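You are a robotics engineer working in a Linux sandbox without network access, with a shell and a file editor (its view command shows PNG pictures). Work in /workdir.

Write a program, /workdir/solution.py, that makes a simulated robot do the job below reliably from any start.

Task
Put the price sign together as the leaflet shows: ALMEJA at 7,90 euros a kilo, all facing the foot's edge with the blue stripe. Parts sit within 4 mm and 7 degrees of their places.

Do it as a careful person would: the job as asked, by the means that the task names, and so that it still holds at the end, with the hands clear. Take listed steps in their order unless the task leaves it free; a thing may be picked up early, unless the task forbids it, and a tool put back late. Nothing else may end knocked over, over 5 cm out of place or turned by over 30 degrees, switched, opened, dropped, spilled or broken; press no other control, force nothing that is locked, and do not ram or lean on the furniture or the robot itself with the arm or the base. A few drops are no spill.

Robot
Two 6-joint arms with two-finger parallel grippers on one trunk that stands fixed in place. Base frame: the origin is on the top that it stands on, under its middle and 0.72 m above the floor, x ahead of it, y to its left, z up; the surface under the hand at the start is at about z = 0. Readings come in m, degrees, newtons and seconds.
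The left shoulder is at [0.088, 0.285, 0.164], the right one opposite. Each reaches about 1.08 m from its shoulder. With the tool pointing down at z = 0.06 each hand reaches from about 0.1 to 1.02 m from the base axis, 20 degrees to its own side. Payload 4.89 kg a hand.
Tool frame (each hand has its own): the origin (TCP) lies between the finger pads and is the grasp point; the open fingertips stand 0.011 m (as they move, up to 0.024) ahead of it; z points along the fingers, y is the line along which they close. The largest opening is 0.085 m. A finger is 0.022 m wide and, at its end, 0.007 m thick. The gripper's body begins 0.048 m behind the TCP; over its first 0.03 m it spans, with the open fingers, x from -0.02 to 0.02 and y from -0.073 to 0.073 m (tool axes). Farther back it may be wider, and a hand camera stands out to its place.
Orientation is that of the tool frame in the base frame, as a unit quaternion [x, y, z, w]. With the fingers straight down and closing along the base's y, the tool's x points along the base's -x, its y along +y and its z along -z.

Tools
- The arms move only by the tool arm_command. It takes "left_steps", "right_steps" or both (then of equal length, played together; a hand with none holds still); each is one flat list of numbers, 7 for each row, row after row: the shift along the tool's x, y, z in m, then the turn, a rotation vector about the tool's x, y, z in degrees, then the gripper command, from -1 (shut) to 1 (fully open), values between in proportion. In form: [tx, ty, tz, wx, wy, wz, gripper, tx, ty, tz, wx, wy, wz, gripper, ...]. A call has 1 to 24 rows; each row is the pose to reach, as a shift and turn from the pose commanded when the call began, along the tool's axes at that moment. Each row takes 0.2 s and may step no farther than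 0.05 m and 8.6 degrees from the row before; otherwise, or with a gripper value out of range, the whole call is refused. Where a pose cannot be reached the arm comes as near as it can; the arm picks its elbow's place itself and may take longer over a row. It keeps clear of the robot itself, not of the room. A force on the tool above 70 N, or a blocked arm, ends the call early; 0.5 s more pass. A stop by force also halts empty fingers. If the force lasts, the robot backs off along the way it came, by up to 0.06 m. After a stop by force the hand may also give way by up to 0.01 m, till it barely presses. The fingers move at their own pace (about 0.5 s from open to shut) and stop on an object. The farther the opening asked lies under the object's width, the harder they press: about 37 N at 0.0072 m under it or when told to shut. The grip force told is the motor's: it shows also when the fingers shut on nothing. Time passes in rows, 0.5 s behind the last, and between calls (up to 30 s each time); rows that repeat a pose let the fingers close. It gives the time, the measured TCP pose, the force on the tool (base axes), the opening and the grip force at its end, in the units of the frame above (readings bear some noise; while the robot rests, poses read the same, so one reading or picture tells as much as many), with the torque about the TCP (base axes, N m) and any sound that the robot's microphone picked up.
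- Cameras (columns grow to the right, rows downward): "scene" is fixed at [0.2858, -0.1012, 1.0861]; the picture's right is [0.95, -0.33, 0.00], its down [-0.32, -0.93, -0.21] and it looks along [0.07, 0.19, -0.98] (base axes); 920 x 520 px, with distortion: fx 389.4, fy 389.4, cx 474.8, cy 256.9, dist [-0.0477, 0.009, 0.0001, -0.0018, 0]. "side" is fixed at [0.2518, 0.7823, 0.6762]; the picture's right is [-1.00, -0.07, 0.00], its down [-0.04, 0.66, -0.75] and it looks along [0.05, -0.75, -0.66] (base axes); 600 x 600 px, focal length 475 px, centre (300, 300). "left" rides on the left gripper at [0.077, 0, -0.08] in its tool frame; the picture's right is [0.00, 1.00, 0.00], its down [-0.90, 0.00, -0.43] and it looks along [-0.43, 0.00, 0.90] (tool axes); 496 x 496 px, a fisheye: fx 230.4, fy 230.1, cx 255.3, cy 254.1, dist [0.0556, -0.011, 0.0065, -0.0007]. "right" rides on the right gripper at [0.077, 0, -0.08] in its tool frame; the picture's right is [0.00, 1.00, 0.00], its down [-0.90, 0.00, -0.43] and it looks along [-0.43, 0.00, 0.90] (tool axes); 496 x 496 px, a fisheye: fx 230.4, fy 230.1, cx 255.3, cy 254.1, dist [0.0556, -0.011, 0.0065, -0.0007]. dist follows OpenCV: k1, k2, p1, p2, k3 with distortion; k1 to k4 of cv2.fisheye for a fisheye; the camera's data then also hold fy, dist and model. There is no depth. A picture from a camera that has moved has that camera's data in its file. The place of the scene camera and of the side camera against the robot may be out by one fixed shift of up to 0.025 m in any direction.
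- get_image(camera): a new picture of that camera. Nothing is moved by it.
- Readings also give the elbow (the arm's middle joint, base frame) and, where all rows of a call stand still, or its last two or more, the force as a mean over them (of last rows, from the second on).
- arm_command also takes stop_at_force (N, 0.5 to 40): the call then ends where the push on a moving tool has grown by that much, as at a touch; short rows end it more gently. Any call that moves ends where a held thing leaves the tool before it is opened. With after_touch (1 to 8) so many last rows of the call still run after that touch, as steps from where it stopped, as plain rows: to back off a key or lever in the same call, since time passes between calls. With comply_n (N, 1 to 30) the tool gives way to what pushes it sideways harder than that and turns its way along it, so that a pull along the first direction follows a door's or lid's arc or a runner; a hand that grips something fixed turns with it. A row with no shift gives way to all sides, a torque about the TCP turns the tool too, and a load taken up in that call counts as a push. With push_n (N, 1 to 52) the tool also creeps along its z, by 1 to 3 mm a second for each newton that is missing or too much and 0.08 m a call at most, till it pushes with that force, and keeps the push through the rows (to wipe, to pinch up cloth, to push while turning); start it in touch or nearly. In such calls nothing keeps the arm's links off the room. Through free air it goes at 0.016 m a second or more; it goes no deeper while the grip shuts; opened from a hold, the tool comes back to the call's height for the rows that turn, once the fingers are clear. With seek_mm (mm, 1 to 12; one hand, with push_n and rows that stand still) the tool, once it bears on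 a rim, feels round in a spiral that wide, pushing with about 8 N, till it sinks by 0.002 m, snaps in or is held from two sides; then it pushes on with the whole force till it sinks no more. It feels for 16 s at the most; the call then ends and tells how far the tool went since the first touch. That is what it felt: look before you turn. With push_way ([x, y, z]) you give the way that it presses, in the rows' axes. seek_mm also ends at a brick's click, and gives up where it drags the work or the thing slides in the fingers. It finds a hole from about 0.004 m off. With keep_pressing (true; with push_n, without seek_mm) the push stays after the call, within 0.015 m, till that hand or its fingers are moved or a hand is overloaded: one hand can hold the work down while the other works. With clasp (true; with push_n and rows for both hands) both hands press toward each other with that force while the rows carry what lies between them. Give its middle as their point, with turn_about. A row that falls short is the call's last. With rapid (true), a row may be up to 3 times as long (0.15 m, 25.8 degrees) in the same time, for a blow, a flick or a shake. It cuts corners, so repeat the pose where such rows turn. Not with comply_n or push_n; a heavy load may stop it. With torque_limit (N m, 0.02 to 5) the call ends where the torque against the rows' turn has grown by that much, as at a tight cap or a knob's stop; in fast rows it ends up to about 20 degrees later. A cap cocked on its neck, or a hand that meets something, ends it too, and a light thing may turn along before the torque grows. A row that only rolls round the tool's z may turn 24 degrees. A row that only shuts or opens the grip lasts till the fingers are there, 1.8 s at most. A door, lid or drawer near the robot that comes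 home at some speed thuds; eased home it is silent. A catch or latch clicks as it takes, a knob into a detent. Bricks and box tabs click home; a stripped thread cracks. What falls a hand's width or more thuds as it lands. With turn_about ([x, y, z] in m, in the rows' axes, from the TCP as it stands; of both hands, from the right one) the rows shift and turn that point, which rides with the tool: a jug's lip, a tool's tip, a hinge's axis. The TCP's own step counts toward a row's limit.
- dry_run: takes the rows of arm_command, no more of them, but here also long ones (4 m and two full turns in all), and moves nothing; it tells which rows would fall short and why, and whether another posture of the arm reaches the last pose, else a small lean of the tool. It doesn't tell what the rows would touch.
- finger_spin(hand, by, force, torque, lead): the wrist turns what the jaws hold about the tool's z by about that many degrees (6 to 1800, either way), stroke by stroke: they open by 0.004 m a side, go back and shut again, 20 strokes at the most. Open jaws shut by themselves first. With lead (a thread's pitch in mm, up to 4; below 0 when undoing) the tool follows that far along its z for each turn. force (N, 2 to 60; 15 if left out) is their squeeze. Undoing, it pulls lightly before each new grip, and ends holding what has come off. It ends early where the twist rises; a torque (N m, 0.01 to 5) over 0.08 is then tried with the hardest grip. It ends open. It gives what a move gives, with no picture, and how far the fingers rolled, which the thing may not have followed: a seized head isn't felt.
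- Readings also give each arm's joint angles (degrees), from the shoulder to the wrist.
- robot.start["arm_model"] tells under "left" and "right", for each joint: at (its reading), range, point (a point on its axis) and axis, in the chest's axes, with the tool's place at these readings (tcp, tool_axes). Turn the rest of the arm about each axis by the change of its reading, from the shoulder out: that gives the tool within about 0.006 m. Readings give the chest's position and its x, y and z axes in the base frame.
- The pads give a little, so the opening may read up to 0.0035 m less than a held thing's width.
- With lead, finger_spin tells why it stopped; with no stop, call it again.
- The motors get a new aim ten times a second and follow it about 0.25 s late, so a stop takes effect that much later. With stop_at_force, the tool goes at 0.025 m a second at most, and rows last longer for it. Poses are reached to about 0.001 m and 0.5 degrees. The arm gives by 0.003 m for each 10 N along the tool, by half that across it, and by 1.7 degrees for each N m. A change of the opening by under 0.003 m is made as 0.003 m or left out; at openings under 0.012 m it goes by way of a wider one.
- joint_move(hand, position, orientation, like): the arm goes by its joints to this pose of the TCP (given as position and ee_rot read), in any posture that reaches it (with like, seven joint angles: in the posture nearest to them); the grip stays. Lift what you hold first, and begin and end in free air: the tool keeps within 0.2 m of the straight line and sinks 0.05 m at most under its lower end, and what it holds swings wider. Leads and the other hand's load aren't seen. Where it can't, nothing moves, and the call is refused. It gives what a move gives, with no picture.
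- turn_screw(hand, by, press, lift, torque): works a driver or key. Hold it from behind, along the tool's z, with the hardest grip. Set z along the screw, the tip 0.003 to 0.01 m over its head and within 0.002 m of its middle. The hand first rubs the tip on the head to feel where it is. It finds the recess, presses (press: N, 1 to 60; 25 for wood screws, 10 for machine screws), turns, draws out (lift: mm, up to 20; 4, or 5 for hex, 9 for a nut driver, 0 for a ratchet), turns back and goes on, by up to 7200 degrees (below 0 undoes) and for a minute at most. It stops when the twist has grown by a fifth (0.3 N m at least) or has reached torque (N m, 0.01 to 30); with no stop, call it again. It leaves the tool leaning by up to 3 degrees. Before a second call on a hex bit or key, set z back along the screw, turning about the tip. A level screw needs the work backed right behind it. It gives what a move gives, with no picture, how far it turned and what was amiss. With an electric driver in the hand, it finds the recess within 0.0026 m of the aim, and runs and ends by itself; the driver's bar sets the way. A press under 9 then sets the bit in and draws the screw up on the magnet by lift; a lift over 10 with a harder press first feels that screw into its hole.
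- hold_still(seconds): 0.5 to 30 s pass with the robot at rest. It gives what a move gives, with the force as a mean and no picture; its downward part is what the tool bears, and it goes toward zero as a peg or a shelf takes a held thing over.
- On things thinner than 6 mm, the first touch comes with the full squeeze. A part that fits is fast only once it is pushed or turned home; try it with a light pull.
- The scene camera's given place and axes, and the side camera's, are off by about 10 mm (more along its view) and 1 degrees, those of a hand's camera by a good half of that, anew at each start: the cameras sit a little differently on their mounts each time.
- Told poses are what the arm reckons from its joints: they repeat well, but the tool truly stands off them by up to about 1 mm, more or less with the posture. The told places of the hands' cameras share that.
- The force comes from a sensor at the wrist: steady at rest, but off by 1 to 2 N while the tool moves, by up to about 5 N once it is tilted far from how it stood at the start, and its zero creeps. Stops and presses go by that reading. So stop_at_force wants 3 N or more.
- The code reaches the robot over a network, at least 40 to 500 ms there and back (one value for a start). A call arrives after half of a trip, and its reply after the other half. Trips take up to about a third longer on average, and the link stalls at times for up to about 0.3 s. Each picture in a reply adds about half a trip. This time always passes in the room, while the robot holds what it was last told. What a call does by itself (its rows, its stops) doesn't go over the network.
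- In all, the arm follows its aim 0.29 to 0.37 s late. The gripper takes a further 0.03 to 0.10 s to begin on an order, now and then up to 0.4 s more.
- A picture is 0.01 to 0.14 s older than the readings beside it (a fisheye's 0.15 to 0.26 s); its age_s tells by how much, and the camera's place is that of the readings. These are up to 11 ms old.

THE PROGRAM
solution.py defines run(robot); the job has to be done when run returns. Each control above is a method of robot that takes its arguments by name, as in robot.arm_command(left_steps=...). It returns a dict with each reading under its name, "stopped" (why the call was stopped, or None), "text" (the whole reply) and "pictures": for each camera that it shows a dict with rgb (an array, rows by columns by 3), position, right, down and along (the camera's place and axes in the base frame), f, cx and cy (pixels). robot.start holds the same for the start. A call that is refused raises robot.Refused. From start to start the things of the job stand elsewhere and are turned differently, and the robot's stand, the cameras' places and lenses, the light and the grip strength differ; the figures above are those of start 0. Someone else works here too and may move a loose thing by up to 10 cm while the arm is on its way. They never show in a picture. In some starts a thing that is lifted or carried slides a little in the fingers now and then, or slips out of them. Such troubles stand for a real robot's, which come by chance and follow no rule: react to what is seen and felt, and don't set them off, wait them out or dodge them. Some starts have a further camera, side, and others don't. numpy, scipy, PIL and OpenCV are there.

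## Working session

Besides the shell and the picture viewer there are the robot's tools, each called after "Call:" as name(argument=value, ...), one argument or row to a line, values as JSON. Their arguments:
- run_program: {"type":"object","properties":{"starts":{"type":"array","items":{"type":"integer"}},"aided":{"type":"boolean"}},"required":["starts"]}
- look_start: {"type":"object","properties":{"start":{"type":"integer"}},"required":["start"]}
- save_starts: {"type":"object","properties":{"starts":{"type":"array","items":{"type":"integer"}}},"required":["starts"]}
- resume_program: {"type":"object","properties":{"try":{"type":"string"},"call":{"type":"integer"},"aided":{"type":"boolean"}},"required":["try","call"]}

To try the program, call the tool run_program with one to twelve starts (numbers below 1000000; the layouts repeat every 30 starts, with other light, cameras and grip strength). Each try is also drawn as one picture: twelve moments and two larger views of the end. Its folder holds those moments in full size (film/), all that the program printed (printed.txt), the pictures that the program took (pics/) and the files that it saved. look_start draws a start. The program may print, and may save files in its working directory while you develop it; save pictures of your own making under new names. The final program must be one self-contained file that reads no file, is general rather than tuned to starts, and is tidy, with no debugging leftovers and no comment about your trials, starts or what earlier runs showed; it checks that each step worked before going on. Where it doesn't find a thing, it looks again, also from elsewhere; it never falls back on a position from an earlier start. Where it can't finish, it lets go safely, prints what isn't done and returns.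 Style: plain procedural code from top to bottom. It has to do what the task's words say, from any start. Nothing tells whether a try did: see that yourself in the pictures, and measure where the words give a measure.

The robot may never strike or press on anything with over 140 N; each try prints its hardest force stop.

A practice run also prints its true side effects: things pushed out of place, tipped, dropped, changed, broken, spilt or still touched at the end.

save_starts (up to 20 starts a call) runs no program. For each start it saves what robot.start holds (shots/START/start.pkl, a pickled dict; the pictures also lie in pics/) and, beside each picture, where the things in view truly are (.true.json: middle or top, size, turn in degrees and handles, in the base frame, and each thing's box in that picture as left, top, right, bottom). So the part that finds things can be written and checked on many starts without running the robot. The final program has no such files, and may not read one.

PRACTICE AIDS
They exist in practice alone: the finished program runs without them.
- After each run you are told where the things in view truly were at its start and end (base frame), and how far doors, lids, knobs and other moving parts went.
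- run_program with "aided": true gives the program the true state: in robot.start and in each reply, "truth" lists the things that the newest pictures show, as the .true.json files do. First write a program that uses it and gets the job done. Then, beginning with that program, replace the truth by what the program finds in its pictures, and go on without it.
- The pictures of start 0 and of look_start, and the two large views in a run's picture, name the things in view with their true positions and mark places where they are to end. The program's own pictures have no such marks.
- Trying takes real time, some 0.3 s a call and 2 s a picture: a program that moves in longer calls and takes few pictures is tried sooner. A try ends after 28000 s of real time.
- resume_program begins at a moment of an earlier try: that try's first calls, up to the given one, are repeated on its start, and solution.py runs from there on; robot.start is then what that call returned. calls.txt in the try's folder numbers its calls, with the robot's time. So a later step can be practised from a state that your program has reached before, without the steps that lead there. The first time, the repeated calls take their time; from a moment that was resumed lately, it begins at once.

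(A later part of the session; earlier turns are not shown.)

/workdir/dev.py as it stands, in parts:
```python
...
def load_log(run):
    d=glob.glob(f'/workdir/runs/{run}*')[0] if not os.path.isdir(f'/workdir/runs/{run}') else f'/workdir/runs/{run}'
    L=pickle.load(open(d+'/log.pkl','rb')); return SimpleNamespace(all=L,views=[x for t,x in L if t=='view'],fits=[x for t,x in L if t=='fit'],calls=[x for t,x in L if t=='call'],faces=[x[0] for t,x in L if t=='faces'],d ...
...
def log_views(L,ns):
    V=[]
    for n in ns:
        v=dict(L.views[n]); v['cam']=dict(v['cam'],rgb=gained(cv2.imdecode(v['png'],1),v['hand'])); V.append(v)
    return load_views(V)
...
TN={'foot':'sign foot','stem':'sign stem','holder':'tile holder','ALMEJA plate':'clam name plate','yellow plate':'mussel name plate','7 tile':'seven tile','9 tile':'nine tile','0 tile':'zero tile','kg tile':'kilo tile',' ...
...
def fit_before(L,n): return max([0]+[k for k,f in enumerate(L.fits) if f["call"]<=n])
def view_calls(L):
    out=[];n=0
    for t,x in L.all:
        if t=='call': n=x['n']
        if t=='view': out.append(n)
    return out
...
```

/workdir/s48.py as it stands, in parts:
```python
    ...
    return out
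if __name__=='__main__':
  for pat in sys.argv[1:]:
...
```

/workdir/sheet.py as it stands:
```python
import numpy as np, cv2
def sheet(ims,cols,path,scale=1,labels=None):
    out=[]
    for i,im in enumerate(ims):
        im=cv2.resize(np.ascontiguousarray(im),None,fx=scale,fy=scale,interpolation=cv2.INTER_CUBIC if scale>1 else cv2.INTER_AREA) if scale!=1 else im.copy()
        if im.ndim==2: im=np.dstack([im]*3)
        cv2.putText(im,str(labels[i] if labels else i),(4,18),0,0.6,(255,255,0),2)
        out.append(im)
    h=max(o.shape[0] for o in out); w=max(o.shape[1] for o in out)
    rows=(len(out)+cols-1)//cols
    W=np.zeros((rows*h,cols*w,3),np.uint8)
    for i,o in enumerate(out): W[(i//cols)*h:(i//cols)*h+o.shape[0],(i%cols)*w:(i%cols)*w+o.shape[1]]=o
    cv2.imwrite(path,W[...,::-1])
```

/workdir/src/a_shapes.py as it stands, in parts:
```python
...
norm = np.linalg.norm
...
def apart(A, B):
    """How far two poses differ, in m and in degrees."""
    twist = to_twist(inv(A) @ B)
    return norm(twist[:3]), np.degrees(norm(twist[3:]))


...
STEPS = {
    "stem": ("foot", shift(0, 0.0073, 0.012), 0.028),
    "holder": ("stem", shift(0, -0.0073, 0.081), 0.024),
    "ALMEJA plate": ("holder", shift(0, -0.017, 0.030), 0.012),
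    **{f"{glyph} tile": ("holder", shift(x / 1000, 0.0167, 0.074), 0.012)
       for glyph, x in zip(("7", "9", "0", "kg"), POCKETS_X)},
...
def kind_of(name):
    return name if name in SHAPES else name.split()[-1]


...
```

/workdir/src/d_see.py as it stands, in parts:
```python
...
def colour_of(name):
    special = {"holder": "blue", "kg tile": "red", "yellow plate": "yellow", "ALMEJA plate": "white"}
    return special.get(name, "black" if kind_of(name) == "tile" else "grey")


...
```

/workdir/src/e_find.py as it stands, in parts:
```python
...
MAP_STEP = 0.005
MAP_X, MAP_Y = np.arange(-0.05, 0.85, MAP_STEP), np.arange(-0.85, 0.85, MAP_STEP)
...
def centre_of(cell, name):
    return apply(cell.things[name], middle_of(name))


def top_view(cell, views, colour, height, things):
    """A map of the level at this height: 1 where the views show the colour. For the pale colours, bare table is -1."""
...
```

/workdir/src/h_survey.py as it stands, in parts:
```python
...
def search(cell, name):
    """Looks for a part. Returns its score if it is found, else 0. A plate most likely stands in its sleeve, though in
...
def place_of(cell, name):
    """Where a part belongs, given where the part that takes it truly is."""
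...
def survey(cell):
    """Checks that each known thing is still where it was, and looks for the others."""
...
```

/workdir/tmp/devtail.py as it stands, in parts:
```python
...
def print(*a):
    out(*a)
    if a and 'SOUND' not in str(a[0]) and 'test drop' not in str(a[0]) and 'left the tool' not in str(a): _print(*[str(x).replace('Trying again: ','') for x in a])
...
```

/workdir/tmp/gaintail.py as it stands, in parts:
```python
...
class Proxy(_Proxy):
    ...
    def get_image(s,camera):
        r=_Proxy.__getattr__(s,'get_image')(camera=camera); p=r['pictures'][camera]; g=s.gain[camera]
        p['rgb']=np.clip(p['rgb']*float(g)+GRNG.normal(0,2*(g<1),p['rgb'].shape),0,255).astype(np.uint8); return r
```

```bash
cd /workdir && export OMP_NUM_THREADS=1 && cat > s67.py <<'EOF'
# collect all tile landings from the logs -> tmp/land/*.pkl
from dev import *
import re,dev
dev.note=lambda *a:None
os.makedirs('tmp/land',exist_ok=True)
for f in sorted(glob.glob('runs/0[12]*/notes.txt')):
    run=f.split('/')[1]
    if run<'012': continue
    n=0; ev=[]
    for l in open(f):
        m=re.match(r'#(\d+)',l)
        if m: n=int(m.group(1))
        m=re.search(r'the (\w+ tile) slipped out',l) or re.search(r'TEST DROP (\w+ tile)',l)
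        if m: ev.append((n,m.group(1)))
    if not ev: continue
    L=load_log(run); vc=view_calls(L)
    for n,name in ev:
        ns=[i for i,c in enumerate(vc) if c>n][:8]
        if len(ns)<8: continue
        tr={}
        for c in L.calls:
            if c['truth'] and n<c['n']<=vc[ns[-1]]: tr.update({t['name']:t for t in c['truth']})
        t=tr.get(TN[name])
        if t is None: print(run,n,name,'no truth'); continue
        ft=L.fits[fit_before(L,n)]
        pickle.dump(dict(run=run,n=n,name=name,truth=tr,views=[L.views[i] for i in ns],mount=ft['mount'],things=ft['after']),open(f'tmp/land/{run}_{n}.pkl','wb'))
        print(run,n,name,t['centre'],t['yaw'],t.get('tilt'))
EOF
python s67.py
```

```text
012_start2 223 0 tile [0.218, 0.274, 0.003] 70.0 90
013_start3 229 9 tile [0.49, 0.157, 0.003] -178.0 90
014_start12 199 7 tile [0.345, 0.266, 0.015] -31.0 90
014_start12 291 9 tile [0.369, 0.158, 0.01] 12.0 102
014_start12 373 0 tile [0.174, 0.334, 0.003] 3.0 90
014_start12 473 kg tile [0.319, 0.143, 0.015] 7.0 90
014_start14 230 7 tile [0.382, 0.133, 0.009] -175.0 101
014_start14 309 9 tile [0.308, 0.377, 0.003] -52.0 90
014_start9 323 7 tile [0.302, 0.153, 0.011] -26.0 77
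014_start9 360 7 tile [0.437, 0.565, 0.003] 84.0 90
014_start9 390 7 tile [0.107, -0.158, 0.003] -7.0 90
014_start9 470 9 tile [0.327, 0.097, 0.016] 101.0 89
014_start9 561 0 tile [0.225, 0.28, 0.003] 134.0 90
014_start9 685 kg tile [0.407, 0.167, 0.011] 167.0 104
016_start15 227 7 tile [0.345, 0.237, 0.019] -159.0 90
016_start15 397 9 tile [0.494, 0.106, 0.003] 1.0 90
016_start15 498 0 tile [0.203, 0.192, 0.003] 11.0 90
016_start15 570 kg tile [0.341, 0.167, 0.003] 103.0 90
016_start16 220 7 tile [0.288, 0.06, 0.037] 78.0 162
016_start16 302 9 tile [0.356, 0.192, 0.02] 27.0 99
016_start16 460 0 tile [0.26, 0.233, 0.015] -107.0 90
016_start16 556 kg tile [0.324, 0.143, 0.033] 107.0 90
016_start17 970 0 tile [0.232, 0.153, 0.003] 32.0 90
018_start22 144 7 tile [0.353, 0.195, 0.02] -101.0 99
019_start10 266 7 tile [0.322, 0.258, 0.024] 89.0 96
019_start10 354 9 tile [0.315, 0.243, 0.012] -167.0 103
019_start10 428 0 tile [0.237, 0.295, 0.003] -19.0 90
019_start10 505 kg tile [0.273, 0.266, 0.009] 1.0 101
019_start13 229 7 tile [0.291, 0.074, 0.015] -179.0 90
019_start13 367 9 tile [0.372, 0.273, 0.011] -41.0 99
019_start13 445 0 tile [0.238, 0.089, 0.015] 175.0 90
019_start13 544 kg tile [0.268, 0.302, 0.003] 170.0 90
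019_start19 291 7 tile [0.333, 0.265, 0.033] 86.0 90
019_start19 357 9 tile [0.428, 0.359, 0.003] -23.0 90
019_start19 395 9 tile [0.26, 0.118, 0.016] -112.0 90
019_start8 262 7 tile [0.229, 0.195, 0.015] -144.0 90
019_start8 459 9 tile [0.296, -0.068, 0.01] 173.0 90
019_start8 534 0 tile [0.137, 0.06, 0.003] -17.0 90
019_start8 735 kg tile [0.326, 0.397, 0.021] -106.0 90
020_start19 279 7 tile [0.232, 0.343, 0.003] 165.0 90
020_start19 315 9 tile [0.365, 0.216, 0.02] -89.0 99
020_start19 393 0 tile [0.194, 0.397, 0.021] -84.0 90
020_start19 507 kg tile [0.198, 0.362, 0.007] -24.0 89
020_start20 248 7 tile [0.34, 0.234, 0.02] -49.0 82
020_start20 323 9 tile [0.423, 0.297, 0.003] 124.0 90
020_start20 401 0 tile [0.212, 0.383, 0.003] 126.0 90
020_start20 434 kg tile [0.244, 0.354, 0.007] 15.0 84
020_start25 391 7 tile [0.305, -0.056, 0.021] -114.0 90
020_start25 490 9 tile [0.411, 0.015, 0.044] -102.0 0
020_start25 543 9 tile [0.368, 0.015, 0.015] -104.0 90
020_start25 619 0 tile [0.329, 0.217, 0.003] 33.0 90
020_start25 699 kg tile [0.374, 0.202, 0.003] 3.0 90
020_start25 736 kg tile [0.365, 0.173, 0.003] 3.0 90
020_start8 238 7 tile [0.266, 0.216, 0.033] 75.0 90
020_start8 312 9 tile [0.339, 0.127, 0.024] 65.0 90
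020_start8 390 0 tile [0.21, 0.331, 0.003] -92.0 90
020_start8 470 kg tile [0.216, 0.281, 0.011] -119.0 93
021_start0 169 7 tile [0.356, 0.154, 0.021] -65.0 90
021_start0 244 9 tile [0.302, 0.43, 0.003] 20.0 90
021_start0 280 0 tile [0.155, 0.34, 0.003] -175.0 90
021_start0 320 kg tile [0.277, 0.364, 0.021] -51.0 90
021_start11 261 7 tile [0.231, 0.105, 0.023] -25.0 97
021_start11 331 9 tile [0.325, 0.127, 0.044] -85.0 0
021_start11 399 0 tile [0.207, 0.106, 0.02] -85.0 81
021_start11 487 kg tile [0.229, 0.267, 0.003] 166.0 90
021_start19 204 7 tile [0.317, 0.028, 0.015] 146.0 90
021_start19 241 9 tile [0.448, 0.032, 0.003] 9.0 90
021_start19 314 0 tile [0.172, 0.435, 0.003] -2.0 90
021_start19 350 kg tile [0.258, 0.25, 0.015] -15.0 90
021_start19 388 kg tile [0.281, 0.24, 0.015] -9.0 90
021_start4 171 7 tile [0.416, 0.283, 0.003] 23.0 90
021_start4 331 9 tile [0.503, 0.245, 0.01] -168.0 90
021_start4 365 0 tile [0.28, 0.209, 0.044] -91.0 0
021_start4 485 kg tile [0.372, 0.275, 0.003] 176.0 90
022_start37 215 7 tile [0.385, 0.22, 0.044] -86.0 1
022_start37 331 kg tile [0.533, 0.426, 0.021] 129.0 90
023_start39 307 0 tile [0.331, 0.225, 0.015] -15.0 90
023_start55 197 9 tile [0.361, -0.082, 0.021] -102.0 90
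023_start55 289 9 tile [0.293, -0.099, 0.015] -96.0 90
024_start30 204 7 tile [0.345, 0.239, 0.015] -54.0 90
024_start30 239 9 tile [0.383, 0.258, 0.044] -62.0 0
024_start30 302 0 tile [0.26, 0.141, 0.011] -15.0 99
024_start30 338 kg tile [0.196, 0.344, 0.003] -143.0 90
024_start52 401 7 tile [0.211, 0.085, 0.003] -24.0 90
024_start52 480 9 tile [0.411, -0.01, 0.003] -42.0 90
024_start52 553 0 tile [0.094, 0.2, 0.003] 103.0 90
024_start52 633 kg tile [0.36, 0.303, 0.009] -94.0 89
024_start55 321 7 tile [0.272, -0.037, 0.003] 2.0 90
024_start55 403 9 tile [0.461, 0.058, 0.01] -13.0 90
024_start55 433 0 tile [0.294, 0.077, 0.015] -86.0 90
024_start55 474 0 tile [0.22, -0.081, 0.029] -85.0 106
024_start55 551 kg tile [0.366, 0.26, 0.021] -105.0 90
024_start58 301 7 tile [0.262, 0.293, 0.003] 4.0 90
024_start58 381 9 tile [0.258, -0.005, 0.032] -100.0 0
024_start58 644 0 tile [0.194, 0.267, 0.003] -134.0 90
024_start58 722 kg tile [0.235, 0.23, 0.003] -57.0 90
026_start62 403 kg tile [0.345, 0.171, 0.015] -67.0 90
026_start72 195 9 tile [0.383, 0.05, 0.003] -75.0 90
026_start72 305 kg tile [0.251, 0.265, 0.02] -81.0 81
027_start104 273 0 tile [0.124, 0.305, 0.01] -174.0 102
027_start107 219 0 tile [0.305, 0.125, 0.022] 70.0 87
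027_start91 184 7 tile [0.244, 0.1, 0.044] -74.0 1
027_start91 216 7 tile [0.24, 0.118, 0.047] -75.0 37
```

```bash
cd /workdir && export OMP_NUM_THREADS=1 && cat > s68.py <<'EOF'
# landing benchmark: python s68.py prep|run PART(0/1/a) [pattern...]
from dev import *
import dev
dev.note=lambda *a:None; dev.look_over_table=lambda cell:None
def base(f):
    D=pickle.load(open(f,'rb')); L=SimpleNamespace(views=D['views']); cell,views=log_views(L,range(8))
    cell.mount=dict(D['mount']); cell.things=dict(D['things']); cell.overview=views; cell.calibrated=True; name=D['name']
    cell.seated|={k for k in STEPS if k in cell.things and k!=name and STEPS[k][0] in cell.things and cell.things[k][2,3]>0.005 and apart(cell.things[k],place_of(cell,k))[0]<0.006}|{'stem','holder'}
    cell.things.pop(name,None)
    return D,cell,name
def ready(f):
    D,cell,name=base(f); cell.things,cell.seated=pickle.load(open(f.replace('land/','land2/'),'rb')); return D,cell,name
def files():
    F=sorted(glob.glob('tmp/land/*.pkl'))
    if len(sys.argv)>3: F=[f for f in F if any(p in f for p in sys.argv[3:])]
    return F if sys.argv[2]=='a' else F[int(sys.argv[2])::2]
if __name__=='__main__':
  os.makedirs('tmp/land2',exist_ok=True)
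  for f in files():
    t0=time.time()
    if sys.argv[1]=='prep':
        D,cell,name=base(f)
        try: survey(cell)
        except Trouble as e: print(f,'survey',e)
        pickle.dump((cell.things,cell.seated),open(f.replace('land/','land2/'),'wb')); continue
    D,cell,name=ready(f); t=D['truth'][TN[name]]
    got=[k for k in cell.things if kind_of(k)=='tile' and norm(centre_of(cell,k)-t['centre'])<0.02]
    if got: print(f[9:-4],name,'survey has',got,((centre_of(cell,got[0])-t['centre'])*1000).round(),flush=True); continue
    s=search(cell,name)
    if not s: print(f[9:-4],name,'NOTFOUND',t['centre'],t.get('tilt'),'%.0fs'%(time.time()-t0),flush=True); continue
    e=(centre_of(cell,name)-t['centre'])*1000; tilt=np.degrees(np.arccos(cell.things[name][2,2]))
    print(f[9:-4],name,'%.2f'%s,e.round(),'tilt %.0f/%s'%(tilt,t.get('tilt')),'%.0fs'%(time.time()-t0),'BAD' if norm(e)>6 else '',flush=True)
EOF
(timeout 560 python s68.py prep 0 > tmp/p0.txt 2>&1 &); timeout 560 python s68.py prep 1 > tmp/p1.txt 2>&1; sleep 5; cat tmp/p0.txt tmp/p1.txt; ls tmp/land2 | wc -l; ls tmp/land | wc -l
```

```text
93
103
```

```bash
cd /workdir && export OMP_NUM_THREADS=1 && M=$(for f in tmp/land/*.pkl; do [ -f tmp/land2/$(basename $f) ] || basename $f .pkl; done); (python s68.py prep 0 $M &); python s68.py prep 1 $M; sleep 8; ls tmp/land2 | wc -l
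cat > s69.py <<'EOF'
from s68 import *
ims=[];lab=[]
for p in sys.argv[1:]:
    f=glob.glob(f'tmp/land/*{p}*')[0]; D,cell,name=ready(f); t=D['truth'][TN[name]]; print(list(cell.things))
    for h in (0.006,0.022,0.04,0.06):
        m=top_view(cell,cell.overview,colour_of(name),h,cell.things)
        im=cv2.resize((255*m[20:130,130:260]).astype(np.uint8),None,fx=2,fy=2,interpolation=cv2.INTER_NEAREST); im=np.dstack([im]*3)
        cv2.circle(im,(int(((t['centre'][1]-MAP_Y[0])/MAP_STEP-130)*2),int(((t['centre'][0]-MAP_X[0])/MAP_STEP-20)*2)),20,(255,0,0))
        ims.append(im); lab.append(str(h))
sheet(ims,4,'/workdir/tmp/s.png',1,lab)
EOF
python s69.py 027_start107 027_start91_216 016_start16_220
```

```text
103
['foot', 'tile block', 'plate block', 'leaflet', 'holder', 'kg tile', 'yellow plate', 'ALMEJA plate', 'stem', '7 tile', '2 tile', '9 tile']
['foot', 'tile block', 'plate block', 'leaflet', 'holder', 'unread 0 tile', 'unread 3 tile', 'kg tile', 'yellow plate', 'ALMEJA plate', 'stem', '4 tile', '0 tile', 'unread 1 tile']
['foot', 'tile block', 'plate block', 'leaflet', 'holder', 'kg tile', 'yellow plate', 'stem', 'ALMEJA plate', '9 tile', '4 tile', '2 tile', '0 tile']
```

View /workdir/tmp/s.png

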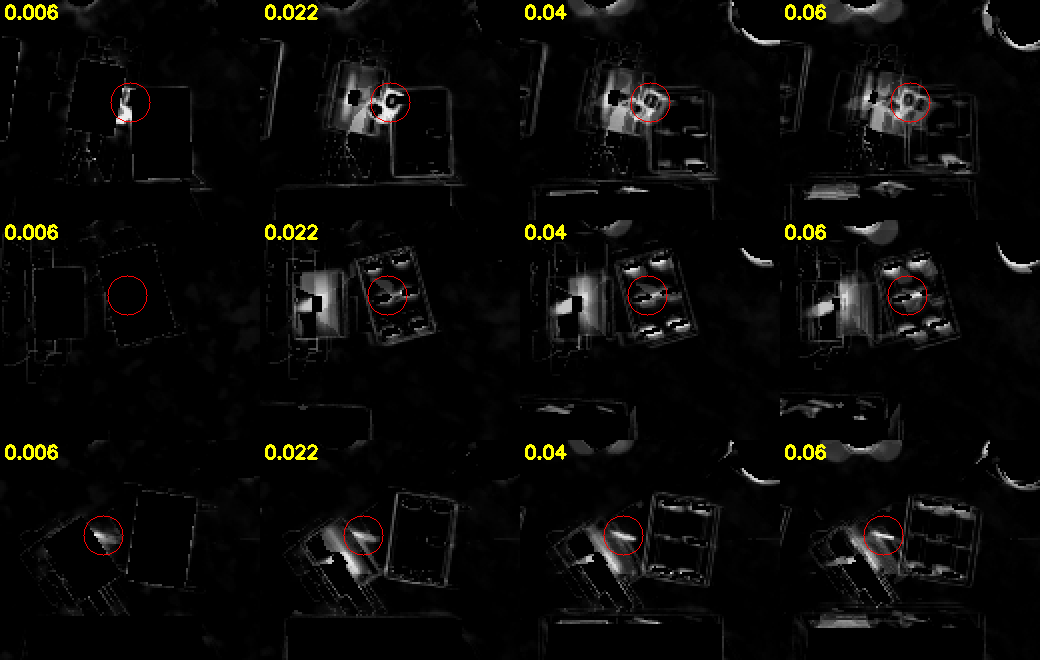

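```bash
cd /workdir && export OMP_NUM_THREADS=1 && (timeout 570 python s68.py run 0 > tmp/b0.txt 2>&1 &); timeout 570 python s68.py run 1 > tmp/b1.txt 2>&1; sleep 5; cat tmp/b0.txt tmp/b1.txt | sort > tmp/base.txt; wc -l tmp/base.txt; grep -E "BAD|NOTFOUND|survey has|Error" tmp/base.txt; awk '$4+0>0 && $4<0.55' tmp/base.txt | grep -v BAD
```

```text
63 tmp/base.txt
014_start12_373 0 tile 0.54 [171. -69.  11.] tilt 89/90 22s BAD
016_start16_220 7 tile 0.42 [-1. -4. -6.] tilt 16/162 22s BAD
019_start8_459 9 tile 0.61 [-36. 329.   3.] tilt 102/90 22s BAD
019_start8_534 0 tile 0.60 [ 158. -127.    6.] tilt 90/90 23s BAD
020_start19_393 0 tile NOTFOUND [0.194, 0.397, 0.021] 90 22s
020_start8_238 7 tile survey has ['kg tile'] [14. -7. 12.]
021_start11_331 9 tile survey has ['unread 0 tile'] [-1.  1.  0.]
014_start14_309 9 tile 0.47 [ 0.  0. -0.] tilt 92/90 22s 
014_start9_470 9 tile 0.48 [-1.  1.  0.] tilt 91/89 22s 
016_start16_302 9 tile 0.53 [-0. -0. -1.] tilt 98/99 22s 
016_start16_460 0 tile 0.52 [-1. -1. -1.] tilt 92/90 21s 
019_start10_266 7 tile 0.52 [-1.  0.  1.] tilt 98/96 20s 
019_start10_354 9 tile 0.49 [-0. -0. -0.] tilt 104/103 21s 
019_start10_428 0 tile 0.51 [1. 0. 1.] tilt 89/90 21s 
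019_start13_229 7 tile 0.51 [-0.  0.  0.] tilt 91/90 22s 
019_start19_395 9 tile 0.50 [-0. -0.  0.] tilt 91/90 21s 
020_start25_391 7 tile 0.44 [1. 0. 1.] tilt 87/90 22s 
021_start0_169 7 tile 0.38 [ 1. -1. -0.] tilt 92/90 21s 
```

```bash
cd /workdir && export OMP_NUM_THREADS=1 && M=$(for f in tmp/land/*.pkl; do b=$(basename $f .pkl); grep -q "^$b " tmp/base.txt || echo $b; done); echo $M | wc -w; (timeout 570 python s68.py run 0 $M > tmp/b2.txt 2>&1 &); timeout 570 python s68.py run 1 $M > tmp/b3.txt 2>&1; sleep 5; cat tmp/b[0-3].txt | sort > tmp/base.txt; wc -l tmp/base.txt; grep -E "BAD|NOTFOUND|survey has|Error" tmp/base.txt
```

```text
40
103 tmp/base.txt
014_start12_373 0 tile 0.54 [171. -69.  11.] tilt 89/90 22s BAD
016_start16_220 7 tile 0.42 [-1. -4. -6.] tilt 16/162 22s BAD
019_start8_459 9 tile 0.61 [-36. 329.   3.] tilt 102/90 22s BAD
019_start8_534 0 tile 0.60 [ 158. -127.    6.] tilt 90/90 23s BAD
020_start19_393 0 tile NOTFOUND [0.194, 0.397, 0.021] 90 22s
020_start8_238 7 tile survey has ['kg tile'] [14. -7. 12.]
021_start11_331 9 tile survey has ['unread 0 tile'] [-1.  1.  0.]
021_start11_487 kg tile 0.51 [-40.  11.   1.] tilt 91/90 20s BAD
021_start4_365 0 tile NOTFOUND [0.28, 0.209, 0.044] 0 17s
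022_start37_215 7 tile survey has ['unread 4 tile'] [-1.  1.  1.]
023_start55_289 9 tile 0.46 [   3. -614.   17.] tilt 1/90 19s BAD
024_start30_239 9 tile survey has ['unread 0 tile'] [ 0. -2. -0.]
024_start55_474 0 tile 0.68 [-16.  67. -26.] tilt 90/106 8s BAD
027_start107_219 0 tile 0.35 [-347. -326.   -3.] tilt 97/87 19s BAD
027_start91_184 7 tile survey has ['unread 1 tile'] [ 1.  1. -2.]
027_start91_216 7 tile survey has ['unread 1 tile'] [  4. -15.  -4.]
```

```bash
cd /workdir && cat final.sh && sh final.sh && wc -l solution.py && grep -n "note(\|open(\|pickle" solution.py | head
```

```text
cd /workdir; cat src/*.py | grep -v '^ *note(' > solution.py; python -c "import solution"; grep -n "note" solution.py
```

Call:
run_program(
  starts=[120,121,122,123],
)

```text
start 120: the program ran to its end; ended at 732 s after 278 calls; force stops 0; side effects: none; picture: runs/028_start120/film.png
truly, at the start (base frame, m): sign foot middle [0.311, 0.051, 0.02], turned -175.0 degrees; sign stem middle [0.246, -0.069, 0.006], turned -124.0 degrees; tile holder middle [0.208, -0.255, 0.039], turned -61.0 degrees; clam name plate middle [0.432, -0.229, 0.033], turned -91.0 degrees; seven tile middle [0.307, 0.22, 0.044], turned -63.0 degrees; nine tile middle [0.383, 0.258, 0.044], turned -63.0 degrees; zero tile middle [0.198, 0.248, 0.044], turned -63.0 degrees; kilo tile middle [0.274, 0.286, 0.044], turned -63.0 degrees; leaflet middle [0.575, 0.195, 0.133], turned -102.0 degrees; two tile middle [0.35, 0.324, 0.044], turned -63.0 degrees; mussel name plate middle [0.347, -0.227, 0.033], turned -91.0 degrees; plate block middle [0.337, -0.227, 0.02], turned -91.0 degrees
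truly, at the end (base frame, m): sign foot middle [0.311, 0.051, 0.02], turned -175.0 degrees; sign stem middle [0.312, 0.043, 0.065], turned -175.0 degrees; tile holder middle [0.311, 0.05, 0.136], turned -175.0 degrees; clam name plate middle [0.31, 0.067, 0.146], turned -175.0 degrees; seven tile middle [0.38, 0.039, 0.199], turned -175.0 degrees; nine tile middle [0.335, 0.035, 0.199], turned -175.0 degrees; zero tile middle [0.291, 0.031, 0.199], turned -175.0 degrees; kilo tile middle [0.246, 0.028, 0.199], turned -176.0 degrees; two tile middle [0.35, 0.325, 0.044], turned -63.0 degrees; leaflet middle [0.575, 0.195, 0.133], turned -102.0 degrees; mussel name plate middle [0.347, -0.227, 0.033], turned -91.0 degrees; plate block middle [0.337, -0.227, 0.02], turned -91.0 degrees; tile block middle [0.291, 0.253, 0.011], turned -63.0 degrees
Trying again: the holder has slid in the fingers.
Trying again: the kg tile slipped out of the left hand.
The sign is put together.

start 121: the program ran to its end; ended at 805 s after 289 calls; force stops 0; side effects: none; picture: runs/028_start121/film.png
truly, at the start (base frame, m): sign foot middle [0.256, -0.053, 0.02], turned -178.0 degrees; sign stem middle [0.182, -0.15, 0.006], turned -87.0 degrees; tile holder middle [0.227, -0.22, 0.043], turned 112.0 degrees; clam name plate middle [0.378, -0.396, 0.033], turned -105.0 degrees; seven tile middle [0.244, 0.101, 0.044], turned -75.0 degrees; nine tile middle [0.326, 0.123, 0.044], turned -75.0 degrees; zero tile middle [0.143, 0.15, 0.044], turned -75.0 degrees; kilo tile middle [0.225, 0.173, 0.044], turned -75.0 degrees; leaflet middle [0.613, -0.149, 0.133], turned -93.0 degrees; two tile middle [0.307, 0.195, 0.044], turned -75.0 degrees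; tile block middle [0.234, 0.137, 0.011], turned -75.0 degrees; mussel name plate middle [0.296, -0.373, 0.033], turned -105.0 degrees; plate block middle [0.286, -0.37, 0.02], turned -105.0 degrees
truly, at the end (base frame, m): sign foot middle [0.256, -0.053, 0.02], turned -178.0 degrees; sign stem middle [0.256, -0.06, 0.065], turned -178.0 degrees; tile holder middle [0.256, -0.053, 0.136], turned -178.0 degrees; clam name plate middle [0.256, -0.036, 0.146], turned -178.0 degrees; seven tile middle [0.324, -0.067, 0.199], turned -178.0 degrees; nine tile middle [0.279, -0.069, 0.199], turned -177.0 degrees; zero tile middle [0.234, -0.071, 0.199], turned -178.0 degrees; kilo tile middle [0.189, -0.072, 0.199], turned -178.0 degrees; mussel name plate middle [0.295, -0.373, 0.033], turned -105.0 degrees; leaflet middle [0.613, -0.149, 0.133], turned -93.0 degrees; plate block middle [0.286, -0.37, 0.02], turned -105.0 degrees; two tile middle [0.309, 0.195, 0.044], turned -75.0 degrees
Trying again: the stem has slid in the fingers.
The sign is put together.

start 122: the program ran to its end; ended at 754 s after 295 calls; force stops 0; side effects: none; picture: runs/028_start122/film.png
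truly, at the start (base frame, m): sign foot middle [0.203, -0.052, 0.02], turned -33.0 degrees; sign stem middle [0.396, -0.074, 0.006], turned -115.0 degrees; tile holder middle [0.245, -0.303, 0.036], turned -93.0 degrees; clam name plate middle [0.378, -0.352, 0.033], turned -93.0 degrees; seven tile middle [0.377, 0.131, 0.044], turned -95.0 degrees; nine tile middle [0.462, 0.124, 0.044], turned -95.0 degrees; zero tile middle [0.299, 0.212, 0.044], turned -95.0 degrees; kilo tile middle [0.383, 0.205, 0.044], turned -95.0 degrees; leaflet middle [0.594, -0.14, 0.133], turned -91.0 degrees; two tile middle [0.468, 0.198, 0.044], turned -95.0 degrees; mussel name plate middle [0.297, -0.348, 0.033], turned -93.0 degrees; tile block middle [0.38, 0.168, 0.011], turned -95.0 degrees; plate block middle [0.283, -0.347, 0.02], turned -93.0 degrees; four tile middle [0.292, 0.139, 0.044], turned -95.0 degrees
truly, at the end (base frame, m): sign foot middle [0.203, -0.052, 0.02], turned -33.0 degrees; sign stem middle [0.208, -0.045, 0.065], turned -33.0 degrees; tile holder middle [0.204, -0.051, 0.136], turned -33.0 degrees; clam name plate middle [0.194, -0.065, 0.146], turned -34.0 degrees; seven tile middle [0.157, 0.0, 0.199], turned -34.0 degrees; nine tile middle [0.195, -0.025, 0.199], turned -33.0 degrees; zero tile middle [0.232, -0.05, 0.199], turned -33.0 degrees; kilo tile middle [0.269, -0.074, 0.199], turned -34.0 degrees; mussel name plate middle [0.294, -0.348, 0.033], turned -93.0 degrees; two tile middle [0.469, 0.198, 0.044], turned -95.0 degrees; leaflet middle [0.594, -0.14, 0.133], turned -91.0 degrees; plate block middle [0.281, -0.347, 0.02], turned -93.0 degrees; tile block middle [0.382, 0.168, 0.011], turned -95.0 degrees
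Trying again: the right hand was stopped on its way.
The sign is put together.

start 123: the program ran to its end; ended at 676 s after 254 calls; force stops 0; side effects: none; picture: runs/028_start123/film.png
truly, at the start (base frame, m): sign foot middle [0.251, 0.035, 0.02], turned -151.0 degrees; sign stem middle [0.259, -0.093, 0.006], turned -94.0 degrees; tile holder middle [0.056, -0.231, 0.017], turned -92.0 degrees; clam name plate middle [0.377, -0.287, 0.033], turned -101.0 degrees; seven tile middle [0.361, 0.212, 0.044], turned -98.0 degrees; nine tile middle [0.445, 0.2, 0.044], turned -98.0 degrees; zero tile middle [0.287, 0.296, 0.044], turned -98.0 degrees; kilo tile middle [0.371, 0.285, 0.044], turned -98.0 degrees; two tile middle [0.455, 0.274, 0.044], turned -98.0 degrees; tile block middle [0.366, 0.248, 0.011], turned -98.0 degrees; leaflet middle [0.618, -0.03, 0.133], turned -88.0 degrees; four tile middle [0.277, 0.223, 0.044], turned -98.0 degrees; mussel name plate middle [0.293, -0.271, 0.033], turned -101.0 degrees
truly, at the end (base frame, m): sign foot middle [0.251, 0.035, 0.02], turned -151.0 degrees; sign stem middle [0.254, 0.029, 0.065], turned 29.0 degrees; tile holder middle [0.251, 0.035, 0.136], turned -151.0 degrees; clam name plate middle [0.243, 0.05, 0.146], turned -151.0 degrees; seven tile middle [0.317, 0.053, 0.199], turned -151.0 degrees; nine tile middle [0.279, 0.031, 0.199], turned -151.0 degrees; zero tile middle [0.239, 0.009, 0.199], turned -151.0 degrees; kilo tile middle [0.2, -0.012, 0.199], turned -151.0 degrees; two tile middle [0.455, 0.274, 0.044], turned -98.0 degrees; mussel name plate middle [0.293, -0.271, 0.033], turned -101.0 degrees; tile block middle [0.366, 0.248, 0.011], turned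 -98.0 degrees; four tile middle [0.277, 0.223, 0.044], turned -98.0 degrees; plate block middle [0.284, -0.269, 0.02], turned -101.0 degrees
The sign is put together.
```

```bash
cd /workdir && cp solution.py bak/solution_028.py && ls runs/028_start122 && head -5 runs/028_start122/calls.txt | cut -c1-220; grep -n -i "stop" runs/028_start122/calls.txt | cut -c1-200 | head -20; cat src/b_arm.py | sed -n 1,400p | grep -n "stopped on its way" ; grep -n "stopped on its way" -B25 -A12 src/c_move.py
```

```text
calls.txt
film
film.png
pics
printed.txt
solution.py
1 1.4 s arm_command
2 3.7 s arm_command
3 6.9 s arm_command
4 11.0 s arm_command
5 11.1 s get_image
51-        for holder, (name, _) in list(cell.held.items()):
52-            if cell.width[holder] < cell.held_width[holder] - 0.004:
53-                del cell.held[holder]
54-                raise Lost(f"the {name} slipped out of the {holder} hand")
55-        if reply["stopped"]:
56-            return True
57-        path = path[24:]
58-    return False
59-
60-
61-def line(start, end, fractions):
62-    twist = to_twist(inv(start) @ end)
63-    return [start @ from_twist(twist * fraction) for fraction in fractions]
64-
65-
66-def eased(rows):
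67-    """Fractions of a way that starts and ends softly, and at its fastest would take so many rows."""
68-    count = max(2, int(np.ceil(rows * np.pi / 2)))
69-    return (1 - np.cos(np.pi * np.arange(1, count + 1) / count)) / 2
70-
71-
72-def glide(cell, hand, goal, step=0.02):
73-    """A straight move through free air."""
74-    distance, angle = apart(cell.tool[hand], goal)
75-    if play(cell, hand, line(cell.tool[hand], goal, eased(max(distance / step, angle / 5))) + [goal]):
76:        raise Lost(f"the {hand} hand was stopped on its way")
77-
78-
79-def feel(cell, hand, goal, step, force):
80-    """A slow straight move that ends at a touch. Returns how far short of the goal it ended."""
81-    count = int(apart(cell.tool[hand], goal)[0] / step) + 1
82-    play(cell, hand, line(cell.tool[hand], goal, np.arange(1, count + 1) / count), stop_at_force=force)
83-    return apart(cell.tool[hand], goal)[0]
84-
85-
86-def set_grip(cell, hand, opening):
87-    cell.grip[hand] = min(opening, FULL_OPENING)
88-    play(cell, hand, [cell.tool[hand]] * 3)
--
186-    for via in np.clip(vias, JOINT_LOW + 0.02, JOINT_HIGH - 0.02):
187-        place = tool_at(hand, via)[:3, 3]
188-        allowed = place[0] > 0.05 and place[2] < 0.65 and (hand not in cell.held or over_table(place))
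189-        if allowed and np.all(gaps_now(cell, hand, [via]) > needed):
190-            ways = []
191-            for tree in trees:
192-                nearest = sorted(tree, key=lambda way: norm(way[-1] - via) + 0.4 * len(way))[:2]
193-                ways += itertools.islice((way + [via] for way in nearest if free(way[-1], via)), 1)
194-                tree += [way for way in ways[-1:] if way[0] is tree[0][0]]
195-            if len(ways) == 2:
196-                return ways[0] + ways[1][-2::-1]
197-    return None
198-
199-
200-def try_travel(cell, hand, goal, margin=0.02):
201-    """Takes the tool to this pose, round whatever is in the way. Tells whether it got there."""
202-    q = joints_for(hand, goal)
203-    if q is not None and np.abs(q - cell.joints[hand]).max() < 0.004:
204-        return True
205-    corners = None if q is None else find_route(cell, hand, q, margin)
206-    if corners is None:
207-        return False
208-    path = [tool_at(hand, a + (b - a) * fraction) for a, b in zip(corners, corners[1:])
209-            for fraction in eased(rows_between(hand, a, b))]
210-    if play(cell, hand, path + path[-1:] * 2):
211:        raise Lost(f"the {hand} hand was stopped on its way")
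212-    return close_to(cell.tool[hand], goal, 0.006, 3)
213-
214-
215-def parking(cell, hand):
216-    return tool_at(hand, PARK_OVER_TABLE if hand in cell.held else PARKS[0])
217-
218-
219-def travel(cell, hand, goal):
220-    """Takes the tool to this pose. If need be the other arm gets out of the way, and the way is a narrow one."""
221-    other = OTHER[hand]
222-    for aside in [] if other in cell.held else PARKS[::2]:
223-        if try_travel(cell, hand, goal):
```

```bash
cd /workdir && awk '{printf "%s:%s%s ", $1, $2, ($4=="get_image"?"I":"")}' runs/028_start122/calls.txt | cut -c1-3200; echo; ls runs/028_start122/pics | awk '{printf "%s ", $1}' | sed 's/[0-9]*_[a-z]*.json //g; s/.png//g'; sed -n 1,60p src/c_move.py
```

```text
1:1.4 2:3.7 3:6.9 4:11.0 5:11.1I 6:15.4 7:15.5I 8:21.0 9:21.1I 10:24.6 11:24.6I 12:27.5 13:32.5 14:32.6I 15:36.8 16:36.9I 17:42.6 18:42.7I 19:46.1 20:46.2I 21:71.8 22:73.7 23:73.8I 24:80.0 25:83.8 26:83.9I 27:89.6 28:91.5 29:97.8 30:99.5 31:99.6I 32:105.8 33:108.7 34:108.8I 35:119.6 36:125.2 37:130.8 38:134.6 39:134.6I 40:136.2 41:138.9 42:140.5 43:142.4 44:144.2 45:149.8 46:155.3 47:158.5 48:160.2 49:165.6 50:165.7I 51:165.9I 52:168.9 53:171.4 54:173.0 55:174.5 56:176.7 57:181.9 58:185.8 59:193.9 60:197.7 61:197.8I 62:197.9I 63:201.1 64:203.4 65:203.5I 66:210.4 67:214.4 68:214.5I 69:214.7I 70:218.6 71:223.0 72:224.6 73:226.7 74:226.8I 75:227.0I 76:231.5 77:237.1 78:238.9 79:244.5 80:246.1 81:246.2I 82:247.6 83:250.2 84:251.9 85:253.7 86:255.4 87:261.1 88:263.4 89:265.0 90:269.6 91:269.6I 92:269.8I 93:271.3 94:273.9 95:275.4 96:277.0 97:279.1 98:283.7 99:288.3 100:297.4 101:303.0 102:304.0 103:308.4 104:313.6 105:313.6I 106:317.9 107:318.0I 108:323.5 109:323.6I 110:327.1 111:327.2I 112:330.0 113:334.0 114:334.1I 115:338.4 116:338.4I 117:344.1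 118:344.2I 119:347.5 120:347.6I 121:353.2 122:361.1 123:365.3 124:365.4I 125:365.5I 126:367.2 127:369.6 128:369.7I 129:377.1 130:381.8 131:381.9I 132:382.1I 133:383.8 134:387.9 135:389.4 136:391.6 137:391.7I 138:391.8I 139:397.7 140:400.4 141:406.6 142:407.8 143:407.9I 144:411.9 145:416.7 146:416.8I 147:418.3 148:420.8 149:422.4 150:424.3 151:426.1 152:431.7 153:432.6 154:438.9 155:439.0I 156:439.2I 157:440.9 158:443.9 159:443.9I 160:448.9 161:449.0I 162:449.2I 163:450.9 164:453.9 165:455.4 166:457.6 167:457.7I 168:457.8I 169:463.4 170:469.6 171:470.5 172:470.6I 173:472.3 174:474.8 175:474.9I 176:479.4 177:485.0 178:485.9 179:486.1I 180:487.6 181:490.1 182:491.7 183:493.6 184:495.4 185:499.6 186:507.4 187:512.5 188:512.6I 189:512.8I 190:514.5 191:517.4 192:517.5I 193:522.3 194:522.4I 195:522.6I 196:524.2 197:527.3 198:528.8 199:531.0 200:531.0I 201:531.2I 202:536.4 203:541.8 204:541.9I 205:545.7 206:551.3 207:552.2 208:552.3I 209:553.8 210:556.6 211:558.1 212:560.1 213:561.8 214:566.0 215:574.8 216:580.3 217:581.6 218:581.7I 219:581.9I 220:583.7 221:586.6 222:586.7I 223:593.6 224:598.3 225:598.4I 226:598.6I 227:600.3 228:603.2 229:604.8 230:606.9 231:607.0I 232:607.2I 233:611.1 234:615.6 235:620.9 236:621.0I 237:622.5 238:625.0 239:626.5 240:628.5 241:630.2 242:634.5 243:642.3 244:646.2 245:646.3I 246:646.5I 247:648.2 248:651.2 249:651.2I 250:657.8 251:659.8 252:659.9I 253:660.1I 254:661.8 255:664.7 256:666.2 257:668.4 258:668.5I 259:668.6I 260:672.6 261:677.8 262:677.9I 263:679.5 264:682.2 265:683.8 266:685.7 267:687.5 268:691.9 269:696.2 270:702.5 271:702.6I 272:702.8I 273:704.5 274:707.5 275:707.6I 276:712.5 277:712.6I 278:712.8I 279:714.5 280:717.5 281:719.1 282:721.2 283:721.3I 284:721.5I 285:727.4 286:728.7 287:734.9 288:736.9 289:737.0I 290:741.8 291:741.9I 292:746.4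 293:746.5I 294:748.5 295:754.1 

000_left 000_right 000_scene 000_side 006_right 009_right 012_right 014_right 018_left 021_left 024_left 026_left 030_left 034_left 041_right 045_right 052_right 066_left 067_right 080_right 081_left 084_right 088_right 089_left 095_right 096_left 103_right 115_left 116_right 132_right 134_right 136_right 138_right 142_left 144_left 146_left 148_left 153_right 154_left 157_right 161_right 162_left 167_right 168_left 174_right 177_right 187_left 188_right 192_left 194_left 195_right 200_left 201_right 206_left 209_left 213_left 223_right 224_left 227_right 230_right 231_left 236_right 237_left 240_left 245_left 256_right 257_left 260_right 263_right 264_left 269_right 270_left 275_left 284_right 285_left 289_right 292_right 293_left 298_right 299_left 302_left 312_right 313_left 316_right 318_right 319_left 325_right 326_left 331_right 333_right 335_right 

# ---------------------------------------------------------------- moving
# The cell holds what is known: the robot's readings, where the things are, and what each hand holds.

class Trouble(Exception):
    """A step did not work as planned."""


class Lost(Trouble):
    """A thing is not where it was thought to be."""


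def new_cell(robot):
    cell = SimpleNamespace(
        robot=robot, tool={}, joints={}, width={},      # the readings of each hand
        grip=dict.fromkeys(HANDS, FULL_OPENING),        # the opening asked of each hand
        mount=dict.fromkeys(HANDS, np.eye(4)),          # how each camera sits off its told place
        table_tint={},                                  # how the table last looked to each camera
        held={}, held_width={},                         # a hand's part with its pose in the tool's frame; its width
        things={},                                      # the pose of each thing
        seated={"foot"},                                # parts in their places
        faced=set(), read=set(),                        # parts whose front is known; tiles whose figure was read
        strays=set(),                                   # plates and tiles that were found outside their sleeves
        put_off=set(),                                  # tiles that go in after the others
        overview=[], calibrated=False,
        failures=0, doubts=[],                          # since the last step was done; things with poses they were not seen at
        random=np.random.default_rng(0))
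    take_readings(cell, robot.start)
    return cell


def take_readings(cell, reply):
    for hand in HANDS:
        cell.tool[hand] = pose(reply[f"{hand}_position"], Rotation.from_quat(reply[f"{hand}_ee_rot"]).as_matrix())
        cell.joints[hand] = np.radians(np.delete(reply[f"{hand}_joint angles"], 2))
        cell.width[hand] = max(reply[f"{hand}_gripper_width"], 0.0)
    for hand, (name, in_tool) in cell.held.items():
        cell.things[name] = cell.tool[hand] @ in_tool
    return reply


def play(cell, hand, path, **options):
    """Takes the tool through these poses, a row each, for as long as it keeps up. Tells whether a call was stopped."""
    while path and close_to(cell.tool[hand], path[0], 0.049, 8.5):
        rows = []
        for T in path[:24]:
            twist = to_twist(inv(cell.tool[hand]) @ T)
            rows += [*twist[:3], *np.degrees(twist[3:]), 2 * cell.grip[hand] / FULL_OPENING - 1]
        reply = take_readings(cell, cell.robot.arm_command(**{f"{hand}_steps": [float(v) for v in rows]}, **options))
        for holder, (name, _) in list(cell.held.items()):
            if cell.width[holder] < cell.held_width[holder] - 0.004:
                del cell.held[holder]
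                raise Lost(f"the {name} slipped out of the {holder} hand")
        if reply["stopped"]:
            return True
        path = path[24:]
    return False
```

View /workdir/runs/028_start122/film.png

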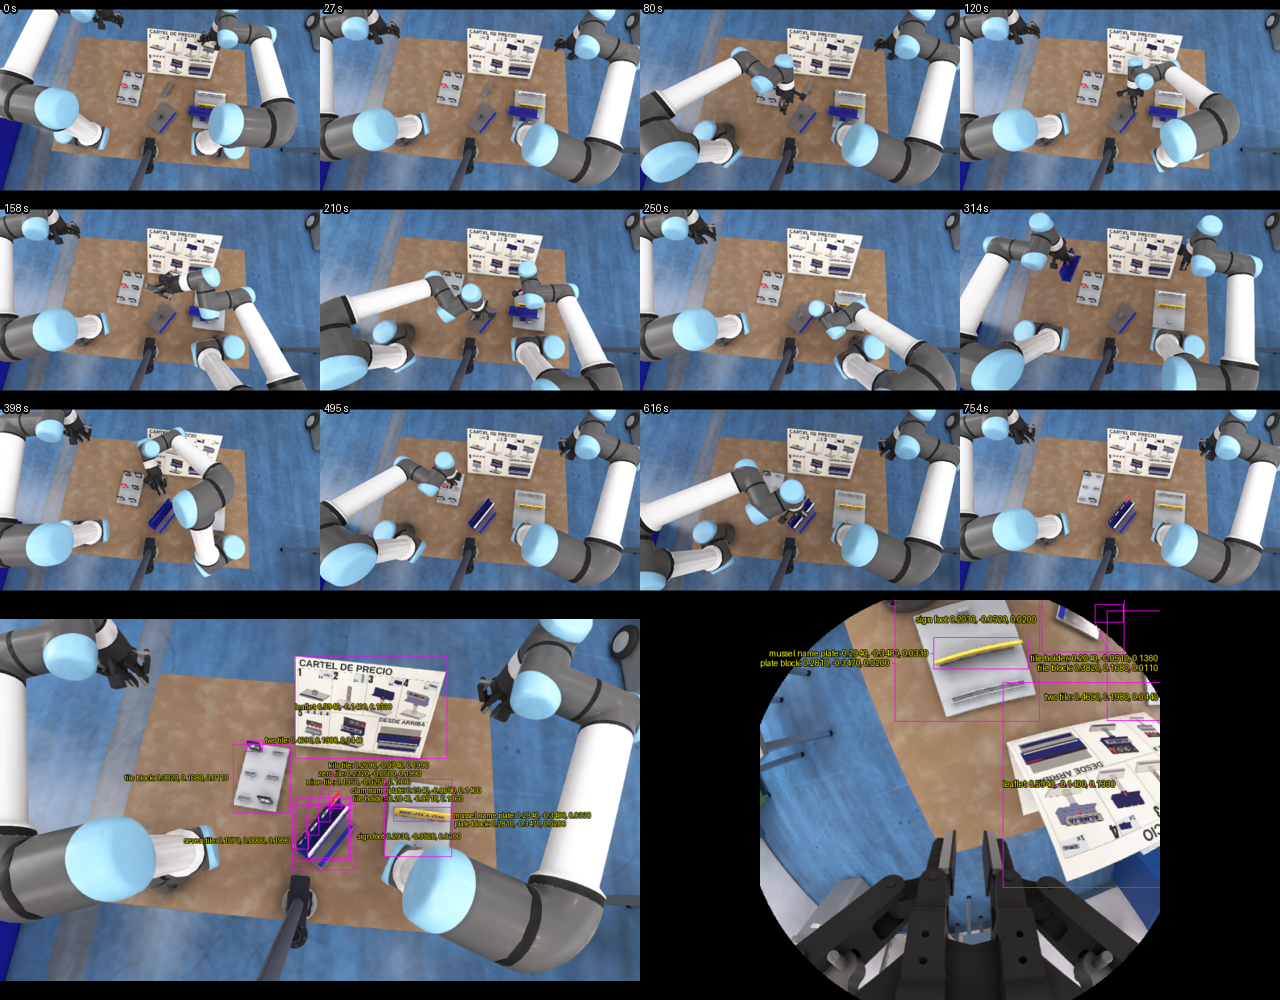

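```bash
cd /workdir && cat > solution.py <<'EOF'
def run(robot):
    print(robot.start["stopped"])
    print(robot.start["text"][:1500])
    robot.get_image(camera="scene")
EOF
```

```text
(no output)
```

Call:
resume_program(
  try="028_start122",
  call=102,
)

```text
start 122: the program ran to its end; ended at 304 s after 1 calls; force stops 0; side effects: ps holder is still touched; picture: runs/029_start122/film.png
truly, at the start (base frame, m): sign foot middle [0.203, -0.052, 0.02], turned -33.0 degrees; sign stem middle [0.396, -0.074, 0.006], turned -115.0 degrees; tile holder middle [0.245, -0.303, 0.036], turned -93.0 degrees; clam name plate middle [0.378, -0.352, 0.033], turned -93.0 degrees; seven tile middle [0.377, 0.131, 0.044], turned -95.0 degrees; nine tile middle [0.462, 0.124, 0.044], turned -95.0 degrees; zero tile middle [0.299, 0.212, 0.044], turned -95.0 degrees; kilo tile middle [0.383, 0.205, 0.044], turned -95.0 degrees; leaflet middle [0.594, -0.14, 0.133], turned -91.0 degrees; two tile middle [0.468, 0.198, 0.044], turned -95.0 degrees; mussel name plate middle [0.297, -0.348, 0.033], turned -93.0 degrees; tile block middle [0.38, 0.168, 0.011], turned -95.0 degrees; plate block middle [0.283, -0.347, 0.02], turned -93.0 degrees; four tile middle [0.292, 0.139, 0.044], turned -95.0 degrees
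truly, at the end (base frame, m): sign foot middle [0.203, -0.052, 0.02], turned -33.0 degrees; sign stem middle [0.207, -0.045, 0.065], turned -33.0 degrees; tile holder middle [0.202, -0.051, 0.205], turned -33.0 degrees; clam name plate middle [0.378, -0.352, 0.033], turned -93.0 degrees; seven tile middle [0.377, 0.131, 0.044], turned -95.0 degrees; nine tile middle [0.462, 0.124, 0.044], turned -95.0 degrees; zero tile middle [0.299, 0.212, 0.044], turned -95.0 degrees; kilo tile middle [0.383, 0.205, 0.044], turned -95.0 degrees; four tile middle [0.292, 0.139, 0.044], turned -95.0 degrees; tile block middle [0.38, 0.168, 0.011], turned -95.0 degrees; mussel name plate middle [0.297, -0.348, 0.033], turned -93.0 degrees; plate block middle [0.283, -0.347, 0.02], turned -93.0 degrees; two tile middle [0.468, 0.198, 0.044], turned -95.0 degrees; leaflet middle [0.594, -0.14, 0.133], turned -91.0 degrees
stopped in row 3 (right hand): the arm was blocked (arm near the robot's body); the commanded pose is now the measured one
clock: 304.0
left_position: [0.2056, -0.0328, 0.2475]
left_ee_rot: [0.279, 0.951, -0.038, 0.128]
left_wrist_force: [-0.1, 0.0, -0.5]
left_ft_torque: [0.0, 0.0, 0.06]
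left_gripper_width: 0.0129
left_grip_force: 23.8
left_joint angles: [59.4, -8.3, 0.0, 117.2, 122.7, 96.8, 25.9]
left_elbow: [0.0228, 0.469, 0.5851]
right_position: [0.1287, -0.1123, 0.2849]
right_ee_rot: [-0.354, 0.883, 0.118, 0.285]
right_wrist_force: [-0.2, 0.7, -1.0]
right_ft_torque: [-0.02, -0.07, -0.04]
right_gripper_width: 0.0285
right_grip_force: 0.1
right_joint angles: [-41.6, -96.2, 0.0, 120.3, 26.9, 54.2, -84.4]
right_elbow: [-0.251, -0.134, 0.1179]
right joints allow a turn about the tool's z of: [0.0, 0.0]
chest position: [0.0002, 0.0001, 0.164]
chest axes: [[1.0, 0.0, 0.0], [0.0, 1.0, 0.0], [0.0, 0.0, 1.0]]
stops so far: 1
stopped in row 3 (right hand): the arm was blocked (arm near the robot's body); the commanded pose is now the measured one
```

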